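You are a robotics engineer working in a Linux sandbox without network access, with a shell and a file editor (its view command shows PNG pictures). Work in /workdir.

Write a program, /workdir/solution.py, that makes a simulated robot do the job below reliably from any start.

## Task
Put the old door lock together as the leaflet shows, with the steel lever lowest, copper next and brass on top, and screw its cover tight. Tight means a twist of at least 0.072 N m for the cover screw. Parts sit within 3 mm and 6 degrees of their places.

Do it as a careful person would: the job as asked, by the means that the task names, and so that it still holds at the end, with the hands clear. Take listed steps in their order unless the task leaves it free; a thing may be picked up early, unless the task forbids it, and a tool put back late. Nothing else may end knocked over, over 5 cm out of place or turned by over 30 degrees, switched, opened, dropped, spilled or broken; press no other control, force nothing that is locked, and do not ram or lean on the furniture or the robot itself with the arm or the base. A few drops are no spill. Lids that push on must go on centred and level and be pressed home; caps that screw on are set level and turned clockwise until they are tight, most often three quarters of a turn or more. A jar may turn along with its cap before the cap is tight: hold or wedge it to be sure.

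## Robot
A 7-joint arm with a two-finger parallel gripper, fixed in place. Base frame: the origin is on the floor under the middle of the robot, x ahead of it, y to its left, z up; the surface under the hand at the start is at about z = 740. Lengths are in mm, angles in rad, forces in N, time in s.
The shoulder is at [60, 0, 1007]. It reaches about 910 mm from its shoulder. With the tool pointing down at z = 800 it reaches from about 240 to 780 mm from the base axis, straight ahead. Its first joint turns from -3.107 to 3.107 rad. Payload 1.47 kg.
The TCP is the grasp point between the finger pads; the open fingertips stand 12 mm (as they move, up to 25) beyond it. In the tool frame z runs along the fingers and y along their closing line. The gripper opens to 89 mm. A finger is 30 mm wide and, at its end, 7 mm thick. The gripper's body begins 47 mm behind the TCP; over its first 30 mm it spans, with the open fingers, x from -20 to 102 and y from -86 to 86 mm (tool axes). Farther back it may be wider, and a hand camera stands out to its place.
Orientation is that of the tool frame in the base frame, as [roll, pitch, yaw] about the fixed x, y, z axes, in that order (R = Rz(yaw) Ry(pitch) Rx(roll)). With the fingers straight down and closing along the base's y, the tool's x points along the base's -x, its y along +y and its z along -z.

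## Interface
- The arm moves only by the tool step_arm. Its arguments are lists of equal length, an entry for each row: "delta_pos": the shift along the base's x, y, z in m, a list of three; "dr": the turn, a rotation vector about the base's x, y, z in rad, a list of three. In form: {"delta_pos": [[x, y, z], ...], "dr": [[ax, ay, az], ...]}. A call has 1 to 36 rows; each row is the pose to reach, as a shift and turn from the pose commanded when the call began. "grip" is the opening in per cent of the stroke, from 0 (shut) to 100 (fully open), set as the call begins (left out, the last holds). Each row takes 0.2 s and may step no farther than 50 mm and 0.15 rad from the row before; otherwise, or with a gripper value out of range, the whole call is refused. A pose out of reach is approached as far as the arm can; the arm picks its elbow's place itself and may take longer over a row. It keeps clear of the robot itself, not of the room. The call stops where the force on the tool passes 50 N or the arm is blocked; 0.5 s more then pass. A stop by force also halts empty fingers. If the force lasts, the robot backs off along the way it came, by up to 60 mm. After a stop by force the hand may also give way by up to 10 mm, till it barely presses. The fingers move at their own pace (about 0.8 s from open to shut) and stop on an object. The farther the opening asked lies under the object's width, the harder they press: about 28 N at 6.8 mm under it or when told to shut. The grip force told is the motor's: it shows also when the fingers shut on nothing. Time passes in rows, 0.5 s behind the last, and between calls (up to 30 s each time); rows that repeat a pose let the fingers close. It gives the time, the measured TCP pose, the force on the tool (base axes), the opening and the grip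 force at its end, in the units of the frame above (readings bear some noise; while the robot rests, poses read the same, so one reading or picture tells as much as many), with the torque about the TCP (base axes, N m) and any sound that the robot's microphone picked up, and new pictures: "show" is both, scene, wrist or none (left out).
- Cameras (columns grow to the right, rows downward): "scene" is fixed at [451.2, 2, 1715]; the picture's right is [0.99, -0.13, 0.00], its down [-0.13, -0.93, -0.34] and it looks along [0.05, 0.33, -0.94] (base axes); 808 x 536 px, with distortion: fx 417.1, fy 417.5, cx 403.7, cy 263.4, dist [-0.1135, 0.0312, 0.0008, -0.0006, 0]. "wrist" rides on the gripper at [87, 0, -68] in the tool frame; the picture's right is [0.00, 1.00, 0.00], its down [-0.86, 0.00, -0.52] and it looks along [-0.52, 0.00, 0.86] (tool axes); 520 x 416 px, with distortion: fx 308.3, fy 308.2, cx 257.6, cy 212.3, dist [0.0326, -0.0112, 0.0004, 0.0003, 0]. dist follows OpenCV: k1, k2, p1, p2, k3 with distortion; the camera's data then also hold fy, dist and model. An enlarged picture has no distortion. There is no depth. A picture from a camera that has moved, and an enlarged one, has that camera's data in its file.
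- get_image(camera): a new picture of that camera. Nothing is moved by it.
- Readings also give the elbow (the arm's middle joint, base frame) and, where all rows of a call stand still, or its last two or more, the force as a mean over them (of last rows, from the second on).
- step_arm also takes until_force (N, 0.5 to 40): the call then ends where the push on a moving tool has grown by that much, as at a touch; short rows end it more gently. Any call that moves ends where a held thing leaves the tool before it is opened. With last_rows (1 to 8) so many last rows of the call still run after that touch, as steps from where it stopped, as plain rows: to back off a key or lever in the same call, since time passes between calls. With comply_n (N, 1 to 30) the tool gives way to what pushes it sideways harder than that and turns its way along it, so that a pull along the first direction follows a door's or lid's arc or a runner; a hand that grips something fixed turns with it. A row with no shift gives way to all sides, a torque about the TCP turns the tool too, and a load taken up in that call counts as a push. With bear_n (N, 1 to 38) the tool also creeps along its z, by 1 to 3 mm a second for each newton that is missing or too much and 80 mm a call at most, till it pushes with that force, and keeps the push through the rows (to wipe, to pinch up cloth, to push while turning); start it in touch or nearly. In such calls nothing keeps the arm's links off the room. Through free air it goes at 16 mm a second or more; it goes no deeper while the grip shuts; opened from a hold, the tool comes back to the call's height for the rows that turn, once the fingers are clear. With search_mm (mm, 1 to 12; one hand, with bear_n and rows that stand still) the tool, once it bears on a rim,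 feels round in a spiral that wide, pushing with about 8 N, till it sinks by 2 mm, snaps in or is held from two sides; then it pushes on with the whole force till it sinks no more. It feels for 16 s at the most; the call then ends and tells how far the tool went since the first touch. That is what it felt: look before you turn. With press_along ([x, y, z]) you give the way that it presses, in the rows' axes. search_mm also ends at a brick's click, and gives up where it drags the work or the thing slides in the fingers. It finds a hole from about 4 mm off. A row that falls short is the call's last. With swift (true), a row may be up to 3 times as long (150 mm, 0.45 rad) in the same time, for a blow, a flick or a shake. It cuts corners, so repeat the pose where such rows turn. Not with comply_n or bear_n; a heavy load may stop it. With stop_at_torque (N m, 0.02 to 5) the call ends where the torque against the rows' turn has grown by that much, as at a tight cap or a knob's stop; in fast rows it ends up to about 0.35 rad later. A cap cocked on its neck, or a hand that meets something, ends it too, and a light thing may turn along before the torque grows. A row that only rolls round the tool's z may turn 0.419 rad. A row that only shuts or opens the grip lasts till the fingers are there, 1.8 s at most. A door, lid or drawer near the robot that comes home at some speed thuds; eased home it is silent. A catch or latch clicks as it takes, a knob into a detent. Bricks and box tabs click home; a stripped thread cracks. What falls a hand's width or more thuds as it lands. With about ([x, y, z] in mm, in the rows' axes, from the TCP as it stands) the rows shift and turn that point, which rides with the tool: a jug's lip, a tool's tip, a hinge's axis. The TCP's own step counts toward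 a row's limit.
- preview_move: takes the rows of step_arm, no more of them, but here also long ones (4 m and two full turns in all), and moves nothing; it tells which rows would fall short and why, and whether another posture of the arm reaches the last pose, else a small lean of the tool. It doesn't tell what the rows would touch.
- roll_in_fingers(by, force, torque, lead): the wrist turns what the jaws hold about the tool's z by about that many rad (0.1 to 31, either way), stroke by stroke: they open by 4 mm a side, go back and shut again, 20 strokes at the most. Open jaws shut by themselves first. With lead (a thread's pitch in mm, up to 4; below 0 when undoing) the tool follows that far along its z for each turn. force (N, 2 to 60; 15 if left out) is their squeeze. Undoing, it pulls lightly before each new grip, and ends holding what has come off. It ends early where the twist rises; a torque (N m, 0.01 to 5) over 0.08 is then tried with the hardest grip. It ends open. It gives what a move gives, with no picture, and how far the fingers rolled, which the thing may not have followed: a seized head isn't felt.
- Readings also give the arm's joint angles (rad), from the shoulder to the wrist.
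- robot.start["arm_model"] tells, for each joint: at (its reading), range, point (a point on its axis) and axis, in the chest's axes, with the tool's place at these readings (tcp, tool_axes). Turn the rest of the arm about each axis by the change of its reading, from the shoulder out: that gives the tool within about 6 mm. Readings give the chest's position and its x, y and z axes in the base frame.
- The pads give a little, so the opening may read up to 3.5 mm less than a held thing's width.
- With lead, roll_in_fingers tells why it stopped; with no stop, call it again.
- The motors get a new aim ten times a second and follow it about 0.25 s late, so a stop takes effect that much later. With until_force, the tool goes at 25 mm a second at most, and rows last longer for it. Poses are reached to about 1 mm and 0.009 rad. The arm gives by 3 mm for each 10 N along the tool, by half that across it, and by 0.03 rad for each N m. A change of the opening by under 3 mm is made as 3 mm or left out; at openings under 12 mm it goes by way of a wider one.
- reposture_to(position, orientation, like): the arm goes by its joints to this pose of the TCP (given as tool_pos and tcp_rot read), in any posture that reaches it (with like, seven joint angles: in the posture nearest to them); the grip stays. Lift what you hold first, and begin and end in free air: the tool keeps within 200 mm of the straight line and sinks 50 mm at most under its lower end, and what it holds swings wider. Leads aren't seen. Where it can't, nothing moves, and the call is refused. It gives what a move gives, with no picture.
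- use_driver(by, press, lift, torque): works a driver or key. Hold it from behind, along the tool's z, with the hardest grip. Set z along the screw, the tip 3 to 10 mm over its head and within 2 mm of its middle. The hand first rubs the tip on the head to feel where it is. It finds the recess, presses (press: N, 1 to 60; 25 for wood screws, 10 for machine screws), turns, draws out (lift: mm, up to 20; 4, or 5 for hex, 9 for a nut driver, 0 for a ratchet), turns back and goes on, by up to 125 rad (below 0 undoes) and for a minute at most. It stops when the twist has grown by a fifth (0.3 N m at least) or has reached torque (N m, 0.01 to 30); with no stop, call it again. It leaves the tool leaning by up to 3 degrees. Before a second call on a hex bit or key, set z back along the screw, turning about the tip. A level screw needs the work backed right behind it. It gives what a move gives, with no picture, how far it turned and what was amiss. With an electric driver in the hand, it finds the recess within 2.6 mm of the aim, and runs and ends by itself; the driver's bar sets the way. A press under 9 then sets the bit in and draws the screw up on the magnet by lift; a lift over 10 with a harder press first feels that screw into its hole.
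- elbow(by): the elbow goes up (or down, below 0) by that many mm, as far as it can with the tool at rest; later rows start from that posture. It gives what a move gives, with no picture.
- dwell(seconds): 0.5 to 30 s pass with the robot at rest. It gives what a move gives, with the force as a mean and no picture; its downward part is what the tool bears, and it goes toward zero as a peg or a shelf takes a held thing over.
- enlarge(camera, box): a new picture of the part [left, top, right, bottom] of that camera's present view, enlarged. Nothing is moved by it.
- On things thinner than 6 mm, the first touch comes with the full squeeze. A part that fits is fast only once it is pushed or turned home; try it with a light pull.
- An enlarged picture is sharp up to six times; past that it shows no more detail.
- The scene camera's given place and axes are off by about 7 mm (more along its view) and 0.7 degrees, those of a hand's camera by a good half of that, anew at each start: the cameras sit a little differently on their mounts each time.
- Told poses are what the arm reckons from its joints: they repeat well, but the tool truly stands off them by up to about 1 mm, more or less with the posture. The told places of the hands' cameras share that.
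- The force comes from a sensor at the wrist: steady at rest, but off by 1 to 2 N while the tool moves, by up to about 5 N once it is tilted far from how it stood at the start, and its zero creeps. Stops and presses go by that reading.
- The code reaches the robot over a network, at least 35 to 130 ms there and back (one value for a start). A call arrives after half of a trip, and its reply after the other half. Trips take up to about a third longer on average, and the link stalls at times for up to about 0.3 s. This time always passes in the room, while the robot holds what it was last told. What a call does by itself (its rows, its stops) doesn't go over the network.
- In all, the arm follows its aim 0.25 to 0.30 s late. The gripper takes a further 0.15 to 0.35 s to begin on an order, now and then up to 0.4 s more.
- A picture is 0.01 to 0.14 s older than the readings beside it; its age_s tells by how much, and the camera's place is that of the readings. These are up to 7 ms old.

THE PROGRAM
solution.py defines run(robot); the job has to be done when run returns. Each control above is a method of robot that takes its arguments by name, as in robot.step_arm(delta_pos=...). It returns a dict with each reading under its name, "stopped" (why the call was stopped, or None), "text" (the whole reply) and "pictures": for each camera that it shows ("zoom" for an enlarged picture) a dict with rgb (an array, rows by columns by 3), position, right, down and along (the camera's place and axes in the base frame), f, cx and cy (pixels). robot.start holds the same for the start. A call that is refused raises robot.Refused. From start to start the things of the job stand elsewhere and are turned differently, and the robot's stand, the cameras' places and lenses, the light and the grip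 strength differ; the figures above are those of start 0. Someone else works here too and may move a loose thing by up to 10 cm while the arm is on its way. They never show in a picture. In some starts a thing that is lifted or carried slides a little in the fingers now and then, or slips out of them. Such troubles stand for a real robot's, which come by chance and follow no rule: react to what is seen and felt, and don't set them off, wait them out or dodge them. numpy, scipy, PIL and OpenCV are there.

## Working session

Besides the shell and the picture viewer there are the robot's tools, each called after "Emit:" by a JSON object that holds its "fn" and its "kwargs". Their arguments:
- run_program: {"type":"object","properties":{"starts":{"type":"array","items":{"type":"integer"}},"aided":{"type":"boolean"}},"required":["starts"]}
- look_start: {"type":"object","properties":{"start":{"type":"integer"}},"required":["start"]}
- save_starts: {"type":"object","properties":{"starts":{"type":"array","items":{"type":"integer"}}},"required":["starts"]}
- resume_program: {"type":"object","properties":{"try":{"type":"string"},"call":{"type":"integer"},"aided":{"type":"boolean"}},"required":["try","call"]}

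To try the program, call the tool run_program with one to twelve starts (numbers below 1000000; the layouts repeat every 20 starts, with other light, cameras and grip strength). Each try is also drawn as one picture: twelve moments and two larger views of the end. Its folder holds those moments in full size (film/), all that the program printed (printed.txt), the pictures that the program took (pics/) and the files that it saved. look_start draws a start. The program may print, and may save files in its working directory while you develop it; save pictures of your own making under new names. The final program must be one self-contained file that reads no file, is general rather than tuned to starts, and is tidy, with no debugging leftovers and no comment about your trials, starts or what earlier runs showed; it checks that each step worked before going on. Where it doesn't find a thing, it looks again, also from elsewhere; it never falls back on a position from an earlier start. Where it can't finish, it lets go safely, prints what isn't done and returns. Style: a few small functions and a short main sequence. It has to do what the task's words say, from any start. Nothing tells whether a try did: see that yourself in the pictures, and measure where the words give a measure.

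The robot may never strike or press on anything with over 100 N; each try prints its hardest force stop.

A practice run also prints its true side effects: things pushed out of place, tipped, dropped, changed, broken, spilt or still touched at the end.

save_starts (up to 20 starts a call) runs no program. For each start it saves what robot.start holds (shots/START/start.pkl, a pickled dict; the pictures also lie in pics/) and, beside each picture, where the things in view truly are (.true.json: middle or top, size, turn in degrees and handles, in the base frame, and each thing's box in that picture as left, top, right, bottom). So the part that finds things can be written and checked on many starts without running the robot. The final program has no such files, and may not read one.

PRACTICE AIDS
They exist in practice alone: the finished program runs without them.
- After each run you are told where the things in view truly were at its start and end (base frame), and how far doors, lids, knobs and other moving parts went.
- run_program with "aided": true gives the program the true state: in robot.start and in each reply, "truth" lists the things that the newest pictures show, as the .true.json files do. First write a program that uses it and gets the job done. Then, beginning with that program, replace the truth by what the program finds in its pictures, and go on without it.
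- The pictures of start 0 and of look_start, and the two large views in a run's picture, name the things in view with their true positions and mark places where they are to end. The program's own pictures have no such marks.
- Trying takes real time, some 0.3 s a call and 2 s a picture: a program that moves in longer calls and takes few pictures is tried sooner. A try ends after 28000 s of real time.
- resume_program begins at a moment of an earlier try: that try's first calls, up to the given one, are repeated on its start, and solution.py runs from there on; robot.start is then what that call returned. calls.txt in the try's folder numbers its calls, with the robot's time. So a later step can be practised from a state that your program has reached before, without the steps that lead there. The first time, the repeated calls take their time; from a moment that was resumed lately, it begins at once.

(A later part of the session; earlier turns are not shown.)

```bash
cd /workdir; cat src/b_vision.py
```

```text
# ---------------------------------------------------------------- seeing

class Picture:
    def __init__(self, data, mount, fingers=()):
        self.rgb, self.f, self.fingers = data['rgb'], data['f'], fingers
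        self.lens = np.array([[self.f, 0, data['cx']], [0, data.get('fy', self.f), data['cy']], [0, 0, 1]])
        if 'dist' in data:
            self.rgb = cv2.undistort(self.rgb, self.lens, np.array(data['dist']))
        axes = Rotation.from_matrix(np.c_[data['right'], data['down'], data['along']])
        self.camera = pose(*data['position'], *axes.as_rotvec(degrees=True)) @ mount
        soft = cv2.GaussianBlur(self.rgb.astype(np.float32), (0, 0), 1.0)
        self.slopes = [cv2.Sobel(soft, -1, 1, 0) / 8, cv2.Sobel(soft, -1, 0, 1) / 8]
        self.grain = 4 * np.median(norm(self.slopes[0], axis=2)) + 0.3

    def project(self, points):
        """Pixels of points given in the camera's frame."""
        return (points / np.maximum(points[..., 2:], 1) @ self.lens.T)[..., :2]

    def sample(self, image, points):
        """What an image, laid over this picture, has at some points of the base frame."""
        pixels = np.float32(self.project(apply(inv(self.camera), points)))
        return cv2.remap(image, np.array(pixels, ndmin=3), None, cv2.INTER_LINEAR)

    def outline(self, shape, T, others):
        i = shape.outline(T, self.camera[:3, 3], [*others, *self.fingers])
        pixels = self.project(apply(inv(self.camera) @ T, shape.points[i]))
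        return i[((pixels > 3) & (pixels < np.array(self.rgb.shape[1::-1]) - 4)).all(1)]

    def news(self, earlier, others):
        """Where edges show that are neither in an earlier picture from the same place nor those of the others."""
        new, old = (norm(np.dstack(picture.slopes), axis=2) for picture in (self, earlier))
        H = self.lens @ (inv(self.camera) @ earlier.camera)[:3, :3] @ inv(earlier.lens)
        old = cv2.warpPerspective(old, H, old.shape[::-1], borderValue=255)
        for shape, T in *others, *self.fingers:
            points = apply(inv(self.camera) @ T, shape.points[self.outline(shape, T, others)])
            old[tuple(np.int32(self.project(points) + 0.5).T[::-1])] = 255
        return cv2.dilate(np.clip((new - 1.5 * cv2.dilate(old, np.ones((5, 5)))) / self.grain - 1, 0, 1), np.ones((5, 5)))

    def directions(self, blur, wide):
        """How much more clearly an edge runs through each pixel than all about it, for each of twelve directions."""
        gx, gy = self.slopes
        strength = (gx * gx + gy * gy).sum(2) + self.grain ** 2
        sharp = (gy * gy - gx * gx).sum(2) / strength, -2 * (gx * gy).sum(2) / strength
        cos, sin = (cv2.GaussianBlur(c, (0, 0), blur) - cv2.blur(c, (int(wide) | 1,) * 2) for c in sharp)
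        return [np.float32(cos * np.cos(a) + sin * np.sin(a)) for a in np.arange(12) * np.pi / 6]


def nearest_edges(picture, shape, i, C, reach):
    """For points i of a shape at C in the camera's frame: the nearest edge's pixel, normal, clearness and length."""
    points = apply(C, shape.points[i])
    pixels, scale = picture.project(points), picture.f / points[:, 2]
    steps = picture.project(apply(C, shape.points[i] + shape.steps[i])) - pixels
    along = unit(steps)
    across = along[:, ::-1] * [1, -1]
    spread = np.maximum(reach * scale, 1.0)
    half = int(2.5 * np.median(spread)) + 2
    offsets = np.arange(-half, half + 1)
    lines = np.float32(pixels[:, None] + offsets[:, None] * across[:, None])
    gx, gy = (cv2.remap(slope, lines, None, cv2.INTER_LINEAR) for slope in picture.slopes)
    steep, skew = (norm(gx * d[:, None, :1] + gy * d[:, None, 1:], axis=2) for d in (across, along))
    a, b, c = steep[:, :-2], steep[:, 1:-1], steep[:, 2:]
    offsets = offsets[1:-1] + np.clip((c - a) / np.maximum(2 * (2 * b - a - c), 1e-6), -0.5, 0.5)
    clear = np.maximum(b - 1.5 * skew[:, 1:-1], 0) ** 2
    clear = (b >= a) * (b > c) * clear / (clear + picture.grain ** 2) * np.exp(-0.5 * (offsets / spread[:, None]) ** 2)
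    best = np.arange(len(i)), clear.argmax(1)
    return pixels + offsets[best][:, None] * across, across / scale[:, None], clear[best], norm(steps, axis=1) / scale


def adjust(shape, views, place, x, sigma, reach):
    """Refines x, expected within sigma of zero, till the shape at place(x, picture) lies on the views' edges.

    Views are (picture, edge points) pairs. Returns x and the share of the outline that the pictures bear out,
    in all and in the direction where that is least.
    """
    for reach in np.geomspace(reach, 0.25, 8):
        normal, pull = np.diag(sigma ** -2.0), -x / sigma ** 2
        borne, whole = np.zeros((2, 2)), np.eye(2) / 100
        for picture, i in views:
            edge, across, clear, length = nearest_edges(picture, shape, i, place(x, picture), reach)
            misses = np.array([((picture.project(apply(place(x + d, picture), shape.points[i])) - edge) * across).sum(1)
                               for d in np.eye(len(x) + 1, len(x), -1) * 0.01])
            slopes = (misses[1:] - misses[0]) / 0.01
            weighted = slopes * clear * length / (10 * np.maximum(reach, norm(across, axis=1)) ** 2)
            normal, pull = normal + weighted @ slopes.T, pull - weighted @ misses[0]
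            sides = unit(across).T
            borne, whole = borne + sides * clear * length @ sides.T, whole + sides * length @ sides.T
        x = x + np.linalg.solve(normal, pull)
    share = borne.trace() / whole.trace() if whole.trace() > 15 else 0.0
    return x, share, np.linalg.eigvals(inv(whole) @ borne).real.min()


def guesses(picture, shape, frame, T, sigma, others, count):
    """Tries the two freest shifts and the freest turn of a frame that carries the shape at T.

    Returns the offsets at which the outline meets most edges, with their scores, and the step between tries.
    """
    shifts, turn = np.argsort(sigma[:3])[1:], 3 + np.argmax(sigma[3:])
    to_camera, carried = inv(picture.camera) @ frame, inv(frame) @ T
    scale = picture.f / max(apply(to_camera @ carried, shape.middle)[2], 50)
    step = np.clip(sigma[:3].max() / 12, 0.4, 0.4 * np.sqrt(shape.radius))
    grids = [np.arange(-n, n + 1) * step for n in np.int32(2.5 * sigma[shifts] / step)]
    sweep = min(180, 2.5 * sigma[turn])
    angles = np.linspace(-sweep, sweep, 2 * int(np.radians(sweep) * shape.radius / (2 * step)) + 3)
    directions, axes = picture.directions(0.6 * step * scale, (25 + 3 * step) * scale), to_camera[:3, shifts]
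    unlikely = np.add.outer((grids[1] / sigma[shifts[1]]) ** 2, (grids[0] / sigma[shifts[0]]) ** 2)
    tries = []
    for angle in angles:
        x = np.eye(6)[turn] * angle
        C = to_camera @ pose(*x) @ carried
        i = picture.outline(shape, picture.camera @ C, others)
        points = apply(C, shape.points[i])
        steps = picture.project(apply(C, shape.points[i] + shape.steps[i])) - picture.project(points)
        lengths = np.cumsum(np.r_[1e-9, norm(steps, axis=1)])
        score = np.zeros(unlikely.shape, np.float32)
        for k in np.searchsorted(lengths, np.linspace(0, lengths[-1], 92)[1:-1])[:90 * len(i)] - 1:
            H = picture.lens @ np.c_[axes * step, points[k] + axes @ [grids[0][0], grids[1][0]]]
            direction = directions[round(bearing(steps[k]) / 15) % 12]
            score += cv2.warpPerspective(direction, H, score.shape[::-1], flags=cv2.WARP_INVERSE_MAP)
        score = score / 90 - 0.005 * (unlikely + (angle / sigma[turn]) ** 2)
        peaks = np.argwhere(score == cv2.dilate(score, np.ones((7, 7))))
        for row, column in peaks[np.argsort(-score[tuple(peaks.T)])[:count]]:
            x[shifts] = grids[0][column], grids[1][row]
            tries.append((score[row, column], x.copy()))
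    best, ends = [], np.array([shape.low, shape.high])
    for score, x in sorted(tries, key=lambda t: -t[0]):
        if len(best) < count and all(norm(apply(pose(*x) @ carried, ends) - apply(pose(*y) @ carried, ends)) > 4 * step
                                     for _, y in best):
            best.append((score, x))
    return best, step


def locate(pictures, shape, T, sigma, others, frame=None, wary=False):
    """Where a shape expected at T is, and how well it fits; sigma is the doubt along and about a frame's axes.

    A wary fit is not taken in by edges that all run one way.
    """
    if frame is None:
        frame = pose(*apply(T, shape.middle), 0, 0, bearing(T[:3, 0]))
    sigma, carried = np.maximum(sigma, 1e-3), inv(frame) @ T
    starts, step = guesses(pictures[0], shape, frame, T, sigma, others, 3)
    drift = 1e-3 + norm((pictures[-1].camera - pictures[0].camera)[:3, 3]) / 100  # of the camera, between the views
    sigma, fits = np.r_[sigma, drift, drift], [(T, 0.0)]

    def place(x, picture):
        return pose(*x[6:] * (picture is not pictures[0])) @ inv(picture.camera) @ frame @ pose(*x[:6]) @ carried
    for _, x in starts:
        views = [(p, p.outline(shape, frame @ pose(*x) @ carried, others)) for p in pictures]
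        views = [view for view in views if len(view[1])]
        x, fit, least = adjust(shape, views, place, np.r_[x, 0, 0], sigma, 1.2 * step)
        fit = min(fit, 1.6 * least) if wary else fit
        fits.append((frame @ pose(*x[:6]) @ carried, fit - 0.003 * ((x / sigma) ** 2).sum()))
    return max(fits, key=lambda found: found[1])
```

```bash
cd /workdir; cat src/c_arm.py
```

```text
# ---------------------------------------------------------------- the hand

DOWN = pose(0, 0, 0, 180, 0, 0)
STROKE = 89.0


class Trouble(Exception):
    """A step did not work."""


def hand_pose(point, heading, lean=(0, 0, 0)):
    """The tool pointing down with its camera toward heading, then leant by a level rotation vector."""
    return pose(*point, *lean) @ spin(heading) @ DOWN


def lean_of(T):
    return swing(-UP, T[:3, 2])


def heading_of(T):
    return bearing((pose(0, 0, 0, *-lean_of(T)) @ T)[:3, 0])


def wrist_roll(T):
    """The camera's side, counted from the side away from the robot; the wrist cannot pass 180."""
    return wrap(heading_of(T) - bearing(T[:3, 3]))


def path(start, goal, pace):
    """Poses pace mm apart on a straight line, with the wrist turning the way that its joint allows."""
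    shift, lean = (goal - start)[:3, 3], lean_of(goal) - lean_of(start)
    roll = wrist_roll(goal) - wrist_roll(start) + wrap(bearing(goal[:3, 3]) - bearing(start[:3, 3]))
    count = int(max(norm(shift) / pace, (abs(roll) + norm(lean)) / 7)) + 1
    return [hand_pose(start[:3, 3] + share * shift, heading_of(start) + share * roll, lean_of(start) + share * lean)
            for share in np.linspace(0, 1, count + 1)[1:]]


def fingertips(width):
    """How far the fingertips stand beyond the TCP; they swing on 60 mm links."""
    return np.sqrt(60 ** 2 - (width / 2 - 7) ** 2) - 35.1


def hand_boxes(width):
    """The room that fingers, links, body, camera and wrist take, as pairs of corners in the tool's frame."""
    gap, tip = width / 2, fingertips(width)
    right = np.array([[(-15, gap, tip - 41), (15, gap + 7, tip)], [(-8, gap, tip - 41), (8, gap + 14.5, tip - 7)],
                      [(-20, 0, -77), (20, max(65, gap + 42), tip - 45)], [(-20, 0, -77), (102, 25, -47)],
                      [(-45, 0, -200), (102, 50, -77)], [(-60, 0, -310), (60, 60, -200)]])
    return np.sort(np.stack([right, right * [1, -1, 1]], 1).reshape(-1, 2, 3), axis=1)


def clash(T, boxes, points, margin):
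    """How many of the points lie in or near boxes carried at T."""
    points, boxes = apply(inv(T), points), np.add(boxes, [[-margin], [margin]])
    points = points[((points > boxes[:, 0].min(0)) & (points < boxes[:, 1].max(0))).all(1)]
    return ((points > boxes[:, :1]) & (points < boxes[:, 1:])).all(2).sum()


def bottom(T, boxes):
    """The height of the lowest corner of boxes carried at T."""
    return T[2, 3] + (np.array(boxes) * T[2, :3]).min(1).sum(1).min()


def deepest(T, boxes):
    """The highest top that the hand can be over at T: its fingers may press on it a little, the rest keeps off."""
    return min(bottom(T, boxes[:4]) + 3, bottom(T, boxes[4:]) - 5)


class Hand:
    def __init__(self, robot):
        self.robot, self.mount = robot, np.eye(4)
        self.read(robot.start)
        start = Picture(robot.start['pictures']['wrist'], self.mount)
        self.told_camera, self.lens = inv(self.pose) @ start.camera, start.lens
        self.size = np.array(start.rgb.shape[1::-1])
        self.shoulder = np.add(robot.start['chest position'], robot.start['arm_model']['point'][1])

    def read(self, reply):
        """Takes in a reply; tells whether its call ran to the end."""
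        self.reply, self.width = reply, reply['width']
        self.pose = pose(*reply['tool_pos'], *Rotation.from_euler('xyz', reply['tcp_rot']).as_rotvec(degrees=True))
        return not reply['stopped']

    def reaches(self, T):
        wrist = apply(inv(T), self.shoulder) + [0, 0, 247]
        return (norm(wrist) > 270 and np.hypot(norm(wrist[:2]) - 76, wrist[2]) < 638
                and abs(wrist_roll(T)) < 160 and norm(lean_of(T)) < 75)

    def wound(self):
        """Whether the arm has wound itself about its shoulder, toward the end of its first joint."""
        return abs(self.reply['joint angles'][2]) > 0.9

    def reposture(self, T):
        """Goes to a pose in free air, with the arm in its plain posture."""
        plain = [np.radians(bearing(T[:3, 3])), -0.3, 0, 2, 0, 1, 0]
        angles = Rotation.from_matrix(T[:3, :3]).as_euler('xyz')
        self.read(self.robot.reposture_to(position=T[:3, 3].tolist(), orientation=angles.tolist(), like=plain))

    def follow(self, poses, **options):
        """Runs through poses as seen from the measured one; tells whether nothing stopped the hand."""
        origin = self.pose
        for k in range(0, len(poses), 30):
            rows = poses[k:k + 30]
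            shifts = [((T - origin)[:3, 3] / 1000).tolist() for T in rows]
            turns = [np.radians(turn_of(T @ inv(origin))).tolist() for T in rows]
            if not self.read(self.robot.step_arm(delta_pos=shifts, dr=turns, **options)):
                return False
            origin = rows[-1]
        return True

    def run_along(self, poses, **options):
        if not self.follow(poses + poses[-1:] * 2, **options):
            raise Trouble(self.reply['stopped'])
        if norm((self.pose - poses[-1])[:3, 3]) + norm(turn_of(inv(self.pose) @ poses[-1])) > 10:
            raise Trouble('the arm fell short')

    def go(self, goal, pace=30, **options):
        self.run_along(path(self.pose, goal, pace), **options)

    def rise(self, height):
        goal = raised(self.pose, height)
        return self.follow(path(self.pose, goal, 8) + [goal] * 2)

    def settle(self, goal):
        """Goes to a pose and corrects what the readings show to be left over."""
        for _ in range(5):
            self.go(goal, pace=10)
            left = inv(goal) @ self.pose
            if norm(left[:2, 3]) < 0.2 and abs(left[2, 3]) < 0.4 and norm(turn_of(left)) < 0.2:
                break

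    def lower(self, goal, beyond=0, up=UP):
        """Comes down the line through goal till it touches, at most so far beyond; returns the way left to goal."""
        start = (self.pose - goal)[:3, 3] @ up
        for height in np.linspace(start, -beyond, int(abs(start + beyond) / 9) + 2)[1:]:
            if not self.follow(path(self.pose, pose(*height * up) @ goal, 2), until_force=4):
                break
        return (self.pose - goal)[:3, 3] @ up

    def turn(self, angle, **options):
        """Turns clockwise, as seen from above; tells whether nothing stopped the hand."""
        shares = np.r_[np.linspace(0, 1, int(abs(angle) / 8.55) + 2)[1:], 1]
        turns = np.outer(shares, -UP * np.radians(angle))
        return self.read(self.robot.step_arm(delta_pos=(0 * turns).tolist(), dr=turns.tolist(), **options))

    def lift_elbow(self):
        """Brings the elbow up and away from the robot's body, with the tool at rest."""
        for _ in range(8):
            height = self.reply['elbow'][2]
            self.read(self.robot.elbow(by=100))
            if self.reply['elbow'][2] < height + 1:
                break

    def grip(self, width):
        if abs(min(width, STROKE) - self.width) > 3:
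            self.follow([self.pose] * 3, grip=float(min(width / STROKE * 100, 100)))

    def holds(self):
        """Whether something is between the fingers once they are at rest."""
        self.follow([self.pose] * 5)
        return self.width > 1.5

    def look(self, points, margin=np.inf):
        """A picture that frames the points with margin mm about them, as far as the camera's view goes."""
        seen = apply(inv(self.pose @ self.told_camera @ self.mount), points)
        depth = np.maximum(seen[:, 2:], 20)
        pixels = np.clip((seen / depth @ self.lens.T)[:, :2], 0, self.size)
        span = np.ptp(pixels, axis=0) + 2 * margin * self.lens[0, 0] / depth.mean()
        half = self.size * np.clip((span / self.size).max(), 1 / 6, 1) / 2
        middle = np.clip((pixels.min(0) + pixels.max(0)) / 2, half, self.size - half)
        reply = self.robot.enlarge(camera='wrist', box=[int(v) for v in (*middle - half, *middle + half)])
        finger = pose(0, self.width / 2, fingertips(self.width), 0, 180, 0)
        fingers = [(FINGER, self.pose @ spin(side) @ finger) for side in (0, 180)]
        return Picture(reply['pictures']['zoom'], self.mount, fingers)

    def viewpoint(self, target, distance):
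        """The pose that has the camera straight over the target, with the fingers out of the way."""
        T = hand_pose((0, 0, 0), bearing(target)) @ pose(0, 0, 0, 0, 24, 0)
        T[:3, 3] = target + distance * UP - T[:3, :3] @ self.told_camera[:3, 3]
        return T
```

```bash
cd /workdir; sed -n 1,400p src/d_job.py
```

```text
# ---------------------------------------------------------------- the things on the bench

PLAY = 9      # how much wider than a thing the fingers open where there is room
DETOUR = 100  # the cost of first laying a thing elsewhere, against 1 for each degree that the hand leans
LEANS = np.arange(-66, 67, 3)
LEANING = [DOWN @ pose(0, 0, 0, 0, lean, 0) for lean in LEANS]

# A way to take a thing: a turn that leaves it as it is, the tool's pose in its frame, its width between the pads,
# the play on top of that, whether it can be worked with, and how far under that width the pads may shut.
Hold = namedtuple('Hold', 'turn tool width play works give', defaults=[False, 3.5])


@dataclass
class Grip:
    """How a thing is held for work."""
    tips: tuple     # where on the thing the fingertips go
    heading: float  # the camera's side, in the thing's frame
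    width: float
    pitches: tuple = (0,)
    rolls: tuple = (0,)

    def tool(self, pitch, roll):
        """The tool's pose in the thing's frame; a leaning hand stands higher, for its fingers' corners."""
        lift = np.abs(np.sin(np.radians([pitch, roll]))) @ [15, self.width / 2 + 11]
        return (hand_pose(self.tips + lift * UP, self.heading) @ pose(0, 0, 0, roll, 0, 0)
                @ pose(0, 0, 0, 0, pitch, 0) @ pose(0, 0, -fingertips(self.width)))


@dataclass
class Pinch:
    """Two faces by which a thing can be lifted and turned over, however it lies."""
    middle: tuple
    axis: np.ndarray
    width: float
    sink: float  # how far the fingers reach down past the middle
    cost: float = 0

    def tool(self, up, side, pitch):
        """The tool's pose in the thing's frame, for the direction that is up in that frame."""
        frame, corner = pose(*self.middle), 1 if pitch >= 0 else -1
        across = side * unit(np.cross(up, self.axis))
        frame[:3, :3] = np.c_[across, side * self.axis, np.cross(across, side * self.axis)]
        return (frame @ pose(-corner * max(0, 15 - abs(pitch) / 3), 0, self.sink, 0, pitch, 0)
                @ pose(15 * corner, 0, -fingertips(self.width)))


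@dataclass(eq=False)
class Thing:
    name: str
    shape: Shape
    grip: Grip = None
    base: 'Thing' = None     # what it goes into
    seat: tuple = None       # its place there
    hover: float = 20        # the height over its seat from which it is let down
    slack: float = 2.5       # the height over its seat at which it may be let go
    symmetry: int = 1
    pinches: list = ()
    sides: list = (pose(),)  # how it can lie on a flat top, the best way first
    level: float = 0         # the height over the bench at which it is first looked for
    in_rack: tuple = None
    pose: np.ndarray = None
    home: np.ndarray = None
    last_seen: tuple = (0, -140)
    failed: list = field(default_factory=list)

    def points(self):
        return self.shape.at(self.pose)

    def turns(self):
        """The turns about its z that leave it as it is."""
        return [spin(k * 360 / self.symmetry) for k in range(self.symmetry)]

    def resting(self):
        return [self.shape.centred(T) for T in self.sides]

    def sits(self, place, shift=2.5, turn=5):
        off = norm(apply(self.pose, self.shape.middle) - apply(place, self.shape.middle))
        return off < shift and any(norm(turn_of(inv(place) @ self.pose @ S)) < turn for S in self.turns())

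    def grips(self):
        """The holds to work with, each after its cost."""
        grip = self.grip
        return [(abs(pitch - grip.pitches[0]) + abs(roll) + 10 * (PLAY - play),
                 Hold(turn, grip.tool(pitch, roll), grip.width, play, True))
                for turn, pitch, roll, play in product(self.turns(), grip.pitches, grip.rolls, (PLAY, 5))]

    def grabs(self, T):
        """Upright holds from all sides for where it lies cramped, at T; it may turn as the pads shut on it."""
        holds = []
        for heading in range(0, 360, 10):
            frame = inv(T) @ hand_pose((0, 0, 0), heading)
            spans = apply(inv(frame), self.shape.hull)
            (x, y, _), width = (spans.min(0) + spans.max(0)) / 2, np.ptp(spans[:, 1])
            if width < 70:
                tool = frame @ pose(x, y, spans[:, 2].max() - fingertips(width) - 0.5)
                cost = 2 * DETOUR + width + self.release(tool, width)[0]
                holds += [(cost + 5 * abs(shift), Hold(pose(), tool @ pose(shift), width, PLAY, give=width - 2))
                          for shift in range(-12, 13, 4)]
        return holds

    def release(self, tool, width):
        """The best way to lay it on the origin from a hold: the cost, where it is let go and where it then lies."""
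        shape, boxes = self.shape, hand_boxes(width + 5)
        poses = np.array(LEANING) @ inv(tool)
        ups = poses[:, 2, :3]
        rests = shape.settled(ups)
        falls = np.maximum((ups @ shape.hull.T).min(1) + poses[:, 2, 3] - [deepest(T, boxes) for T in LEANING], 0)
        off = np.min([[angle_between(rests, (side @ turn)[2, :3]) for side in self.sides] for turn in self.turns()], 0)
        wrong = np.interp(off[0], [20, 90, 180], [0, 330, 440]) + 250 * bool(self.in_rack) + 1000 * (off.min(0) > 25)
        wrong = maximum_filter1d(wrong, 9)
        costs = wrong + 1.4 * angle_between(ups, rests) + 5 * falls + 0.3 * abs(LEANS)
        k = costs.argmin()
        loose = spin(-bearing(shape.toppled(poses[k])[:3, 0])) @ poses[k]
        rest = shape.toppled(loose) if wrong[k] else self.resting()[0]
        return costs[k], raised(shape.set_down(loose), falls[k]), rest


def rolled(shape, *angles):
    """How a shape comes to rest when it is rolled about its x."""
    return [shape.toppled(pose(0, 0, 0, angle, 0, 0)) for angle in angles]


def tipped(shape, *angles):
    """How a shape comes to rest when it is turned about its z and tipped over."""
    return [shape.toppled(pose(0, 0, 0, 0, 90, 0) @ spin(angle)) for angle in angles]


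def across(height, angles, *measures):
    """Pinches across the z axis of a thing."""
    return [Pinch((0, 0, height), spin(angle)[:3, 1], *measures) for angle in angles]


def lever(case, name, belly, gate, height):
    shape, waist = lever_shape(belly, gate), 6 - belly / 2
    return Thing(f'{name} lever', shape, Grip((-25, waist, -1.5), 180, 12 + belly),
                 case, (*PIVOT_AT, height), hover=23 - height, slack=2, level=14, sides=rolled(shape, 0, 180),
                 pinches=[Pinch((-56, 0, 1.5), Y, 24, 3), Pinch((-25, waist, 1.5), Y, 12 + belly, 3),
                          Pinch((-3, 0, 1.5), Y, 23, 3), Pinch((-30, 0, 1.5), X, 80, 3)])


def lock_parts(case):
    """The parts in the leaflet's order."""
    hub = Thing('hub', HUB, Grip((0, 2, 5), 90, 22, range(0, 21, 5)), case, (*HUB_AT, 0), hover=22, symmetry=2,
                sides=rolled(HUB, 0, 180) + tipped(HUB, 0, 27, -27),
                pinches=[Pinch((0, 0, 9.4), X, 22, 8), Pinch((0, 0, 9.4), UP, 18.8, 8),
                         Pinch((0, 0, 9.8), Y, 39, 10, 30), *across(9.8, (27, -27), 37.5, 10, 120)])
    dead_bolt = Thing('dead bolt', DEAD_BOLT, Grip((3, 0, -1), 180, 20), case, (-20.5, -16, 0), hover=24,
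                      sides=rolled(DEAD_BOLT, 0, 180, 90, -90),
                      pinches=[Pinch((-46, 0, 7), Y, 25.7, 6), Pinch((-46, 0, 7), UP, 14.3, 8),
                               Pinch((-48.5, 0, 10.5), X, 33.9, 3), Pinch((-10, 0, 1.5), Y, 20, 3),
                               Pinch((48, 0, 1.5), Y, 20, 3, 80)])
    latch = Thing('latch bolt', LATCH, Grip((11, 0, 2), 180, 6), case, (-46.5, 30, 0), hover=24, slack=8.5,
                  sides=rolled(LATCH, 0, 180, 90, -90),
                  pinches=[Pinch((-19, 0, 7), Y, 18, 6), Pinch((-19, 0, 7), UP, 14.5, 7), Pinch((12, 0, 4), Y, 6, 3),
                           *(Pinch((39.2, y, z), X, 5.5, 3.5) for y, z in ((8, 6), (-8, 6), (0, 12)))])
    cover = Thing('cover', COVER, Grip((0, -4.5, 5), 180, 7), case, (0, 0, 16.5), hover=13,
                  pinches=[Pinch((0, -4.5, 9), Y, 7, 4)])
    return [
        hub, dead_bolt, latch, lever(case, 'steel', 13.6, 6.9, 3), lever(case, 'copper', 14.7, 7.7, 6),
        lever(case, 'brass', 16, 8.4, 9), cover,
        Thing('screw', SCREW, Grip((0, 0, 13), 150, 8.6), cover, (*SCREW_AT, -8), hover=18, symmetry=8,
              in_rack=(-80, 0, 16), sides=tipped(SCREW, 0) + rolled(SCREW, 0, 180),
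              pinches=across(18, range(0, 180, 45), 8.6, 4) + across(7, range(0, 180, 45), 5, 3)),
        Thing('rose', ROSE, Grip((0, 6, -1), 90, 46, range(0, 21, 5)), cover, (*HUB_AT, 3.2), symmetry=12,
              sides=rolled(ROSE, 0, 180), pinches=[Pinch((0, 0, 4), Y, 46, 5)]),
        Thing('key', KEY, Grip((0, 0, 48), 180, 4), cover, (*KEY_AT, -16), hover=26,
              in_rack=(-15, 0, 4), sides=tipped(KEY, -90, 90, 0, 180),
              pinches=[Pinch((0, 0, 53.5), X, 28, 2.5), Pinch((0, 0, 55), Y, 4, 10), Pinch((0, 0, 35), Y, 6, 4)]),
        Thing('knob', KNOB, Grip((0, 0, 50), 90, 50.4), cover, (*HUB_AT, -13.3), hover=35, symmetry=4,
              in_rack=(65, 0, 4), sides=tipped(KNOB, 0, 22, 45, 68) + rolled(KNOB, 180),
              pinches=across(59, range(0, 180, 15), 50.4, 14) + across(36, (0, 45), 17.8, 6))]


def metal(picture, T):
    """What a lever at T is made of, by its colour."""
    face = np.mgrid[-36:-8:2, -8:9:2, 3:4].reshape(3, -1).T
    red, green, blue = np.median(picture.sample(picture.rgb, apply(T, face))[0], axis=0) + 1
    return 'steel' if blue > 0.6 * red else 'brass' if green > 0.6 * red else 'copper'


def best(fits):
    return max(fits, key=lambda found: found[1])


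def cheapest(options, extra):
    """The best of (cost, option) pairs, with an extra cost that is worked out only where it may matter."""
    least, chosen = np.inf, None
    for cost, option in sorted(options, key=lambda pair: pair[0]):
        if cost < least and (cost := cost + extra(option)) < least:
            least, chosen = cost, option
    return least, chosen


# ---------------------------------------------------------------- finding and carrying them

SPOTS = (-210, 130), (-210, -70), (0, -140), (240, -90), (240, 130), (20, 90)  # looked at, about the case
OVERVIEW = 300  # the camera's height over them
COARSE = 65     # the least margin about a fallen thing in a picture; enlarged more, a thread hides its screw's edges
ATTEMPTS = 8
BENCH = range(-280, 281, 20), range(-140, 181, 20)  # where, about the case, things may be laid
FALLEN = ((0,), (14,), (28,), (42,), (18, 0, 18, 0), (18, 0, -18, 0), (24, 0, 34, 0), (24, 0, -34, 0),
          (20, 28, 0, 0), (20, -28, 0, 0))  # the levels and tilts at which a lost thing is looked for


class Bench:
    def __init__(self, robot):
        self.hand, self.table, self.load, self.held = Hand(robot), 740, None, None
        self.case, self.leaflet = Thing('case', CASE), Thing('leaflet', LEAFLET)
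        self.rack, self.tray, self.rails = Thing('rack', RACK), Thing('tray', TRAY), Thing('rails', RAILS)
        self.driver = Thing('screwdriver', DRIVER, Grip((148, 0, -13), 180, 32, (60, 55), (0, 8, -8)),
                            sides=[pose(0, 0, 7.5, 0, -2.7, 0)], pinches=[Pinch((150, 0, 0), Y, 32, 10)])
        self.parts = lock_parts(self.case)
        self.screw, self.twist = next(part for part in self.parts if part.shape is SCREW), 0
        self.todo, self.distances = list(self.parts), cycle((250, 220, 280))
        self.earlier, self.news = [], []
        self.things = [self.case, self.leaflet, self.rack, self.tray, self.rails, self.driver, *self.parts]

    def known(self, but):
        return [thing for thing in self.things if thing.pose is not None and thing is not but]

    def others(self, but):
        return [(thing.shape, thing.pose) for thing in self.known(but)]

    def obstacles(self, but):
        points = np.concatenate([thing.points() for thing in self.known(but)])
        return points[points[:, 2] > self.table + 2]

    def sight(self, thing, T, sigma, pictures=None, **options):
        """Where a thing expected at T is seen, past the others, and how well it fits."""
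        pictures = pictures or [self.hand.look(thing.shape.at(T), 3 + 2 * max(sigma[:3]))]
        return locate(pictures, thing.shape, T, sigma, self.others(thing), **options)

    def travel(self, goal):
        """Up, across and down, no higher than the hand and its load need to clear all that is known."""
        hand, points = self.hand, self.obstacles(self.load)
        bodies = [(np.eye(4), hand_boxes(hand.width))]
        if self.load:
            bodies.append((self.held, [self.load.shape.bounds]))

        def way_at(height, pace):
            return [raised(T, max(0, *(height - bottom(T @ body, boxes) for body, boxes in bodies)))
                    for T in [hand.pose] + path(hand.pose, goal, pace)]
        for height in self.table + np.arange(45, 300, 10):
            if not any(clash(T @ body, boxes, points, 5) for T in way_at(height, 12) for body, boxes in bodies):
                break
        way = way_at(height, 30)
        hand.run_along(path(hand.pose, way[0], 15) + way + path(way[-1], goal, 15))

    def find_case(self):
        """Looks down at the bench, first ahead and then to the sides, until the case shows."""
        hand, side = self.hand, bearing(self.hand.pose[:3, 3])
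        for aside in 0, 35, -35, 70, -70, 15, -15, 105, -105:
            spot = spin(side + aside) @ pose(560, 0, self.table + FLOOR)
            T = hand.viewpoint(spot[:3, 3], 420)
            if aside == 0:
                hand.reposture(T)
            hand.go(T)
            picture, sigma = hand.look([spot[:3, 3]]), np.array([80, 100, 0.1, 0.1, 0.1, 1e3])
            score, x = guesses(picture, CASE, spot, spot, sigma, (), 1)[0][0]
            if score > 0.1:
                T = spot @ pose(*x)
                close = [hand.look(CASE.at(T), 25)]
                T, fit = best(self.sight(self.case, raised(T, z) @ spin(turn), [4, 4, 3, 0.3, 0.3, 1.5], close)
                              for z in (-8, 0, 8) for turn in (0, 180))
                if fit > 0.45:
                    return T
        raise Trouble('the case was not found')

    def calibrate(self, rough):
        """Finds how the camera sits on the hand, from turns of the wrist over the case and a touch of its floor."""
        hand, views = self.hand, []
        side, over = bearing(rough[:3, 0]), apply(rough, (-10, -10, 80))
        for heading, height in (90, 70), (90, 0), (-10, 0), (190, 0):
            hand.go(hand_pose(over + height * UP, side + heading))
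            close = [hand.look(CASE.at(rough), 15)]
            T, _ = best(self.sight(self.case, raised(rough, z), [6, 6, 3, 0.5, 0.5, 1], close) for z in (-8, -4, 0, 4, 8))
            T, fit = self.sight(self.case, T, [1, 1, 1, 0.5, 0.5, 0.5], close)
            if fit > 0.4:
                views.append((close[0].camera, T))
                rough = raised(rough, (T - rough)[2, 3])
        if len(views) < 3:
            raise Trouble('the case could not be measured')
        marks, sigma = CASE.points[::200], np.r_[5, 5, 5, 0.5, 0.5, 0.5, 10, 10, 10, 0.5, 0.5, 2]

        def misses(x):
            seen = [apply(camera @ pose(*x[:6]) @ inv(camera) @ T, marks) for camera, T in views]
            return np.r_[x / sigma, np.ravel(seen - apply(rough @ pose(*x[6:]), marks))]
        x = least_squares(misses, np.zeros(12)).x
        case = rough @ pose(*x[6:])
        floor = hand_pose(apply(case, (-12, -14, 0)) + fingertips(14) * UP, side + 180)
        hand.grip(14)
        hand.go(raised(floor, 30))
        error = hand.lower(floor, beyond=15)
        hand.rise(40)
        if abs(error) > 12:
            raise Trouble('the floor of the case was not felt where it was seen')
        hand.mount = inv(hand.told_camera) @ pose(0, 0, -error) @ hand.told_camera @ pose(*x[:6])
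        self.table = case[2, 3] + error - FLOOR
        self.case.pose = pose(*case[:2, 3], self.table + FLOOR) @ spin(bearing(case[:3, 0]))

    def look_over(self, place, distance, margin=np.inf):
        """A picture from straight over a place about the case, and that place's frame on the bench."""
        spot = self.case.pose @ pose(*place, -FLOOR)
        if self.hand.wound():
            self.unwind()
        self.travel(self.hand.viewpoint(spot[:3, 3], distance))
        self.hand.grip(STROKE)
        return self.hand.look([spot[:3, 3]], margin), spot

    def find_leaflet(self):
        """The leaflet leans behind the case, where the hand has to keep clear of it."""
        for distance in 420, 500:
            picture, spot = self.look_over((0, 170), distance)
            foot = spot @ pose(0, 35)
            T, fit = self.sight(self.leaflet, foot, [70, 25, 0.1, 0, 0, 7], [picture], frame=foot)
            if fit > 0.3:
                self.leaflet.pose = T
                break

    def shown(self, thing, T, picture):
        """The share of a thing at T that the picture would show, times how likely it is to be there at all.

        A thing that is laid out lies by itself; one that has fallen rests on something, where the bench has changed.
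        """
        shape, others = thing.shape, self.others(thing)
        if self.news:
            under = np.concatenate([shape.at(raised(T, -depth)) for depth in (3, 6, 9)])
            rests = under[:, 2].min() < self.table or any(
                other.holds(apply(inv(place), under)).any() for other, place in others)
            likely = rests * min(1, 0.3 + 0.85 * max(view.sample(news, shape.at(T)).mean() for view, news in self.news))
        else:
            likely = not any(clash(place, [other.bounds], apply(T, [shape.middle]), 0) for other, place in others)
        return likely * len(picture.outline(shape, T, others)) / len(shape.outline(T, picture.camera[:3, 3]))

    def match(self, thing, tries, sigma, pictures):
        """The pose near one of the tries that the pictures bear out best, with what is hidden counting against it."""
        def near(T, sigma):
            T, fit = self.sight(thing, T, sigma, pictures, wary=True)
            if 'lever' in thing.name and len(pictures) == 1 and not thing.name.startswith(metal(*pictures, T)):
                return T, 0.0
            return T, fit * np.mean([self.shown(thing, T, picture) for picture in pictures])
        found = best(near(T, sigma) for T in tries)
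        return best([found, near(found[0], np.minimum(sigma, 2))])

    def candidates(self, thing, picture, spot, ways, doubt):
        """Rough poses near a spot, the likeliest first, for a thing that lies in one of some ways, or end for end."""
        rough, sigma = [], np.r_[doubt, 0.1, 0.1, 0.1, 1e3]
        for way in ways:
            for score, x in guesses(picture, thing.shape, spot, spot @ way, sigma, (), 4 if self.news else 8)[0]:
                tries = [spot @ pose(*x) @ spin(turn) @ way for turn in (0, 180)]
                if score > 0.16 and (shown := self.shown(thing, tries[0], picture)) > 0.65:
                    rough.append((score * shown, tries))
        return [tries for _, tries in sorted(rough, key=lambda guess: -guess[0])]

    def survey(self, wanted, distance):
        """Looks over the bench until the wanted things are clearly seen where they are laid out."""
        fits = dict.fromkeys(wanted, 0.45)
        for place in SPOTS:
            missing = sorted((thing for thing in fits if fits[thing] < 0.6), key=lambda thing: -thing.shape.radius)
            if not missing:
                break
            picture, spot = self.look_over(place, distance)
            for thing in missing:
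                ways = [raised(thing.resting()[0], level) for level in {thing.level, 0}]
                for tries in self.candidates(thing, picture, spot, ways, (75, 60))[:6]:
                    close = [self.hand.look(thing.shape.at(tries[0]), 15)]
                    T, fit = self.match(thing, tries, [2.5, 2.5, 1, 0.5, 0.5, 3], close)
                    if fit > fits[thing]:
                        thing.pose, fits[thing] = T, fit
                    if fit > 0.6:
                        break

    def memorise(self):
        """Keeps pictures of the bench, against which a thing that falls or is moved will show."""
        self.earlier = [self.look_over(place, OVERVIEW)[0] for place in SPOTS]

    def take_stock(self):
        """Finds the things where they are laid out; the rack has the knob at its end away from the case."""
        rack, wanted = self.rack, [self.tray, self.rack, self.driver, *self.parts]
        self.find_leaflet()
        self.memorise()
        for distance in OVERVIEW, 240, 360:
            self.survey([thing for thing in wanted if thing.pose is None and not thing.in_rack], distance)
            if rack.pose is not None:
                break
        else:
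            raise Trouble('the rack was not found')
        if rack.pose[:3, 0] @ (rack.pose - self.case.pose)[:3, 3] < 0:
            rack.pose = rack.pose @ spin(180)
        self.rails.pose = self.tray.pose
        for part in self.parts:
            if part.in_rack:
                part.pose = rack.pose @ pose(*part.in_rack)

    def lose(self, thing):
        """Notes that a thing is not where it was."""
        thing.pose, thing.last_seen = None, apply(inv(self.case.pose) @ thing.pose, thing.shape.middle)[:2]
```

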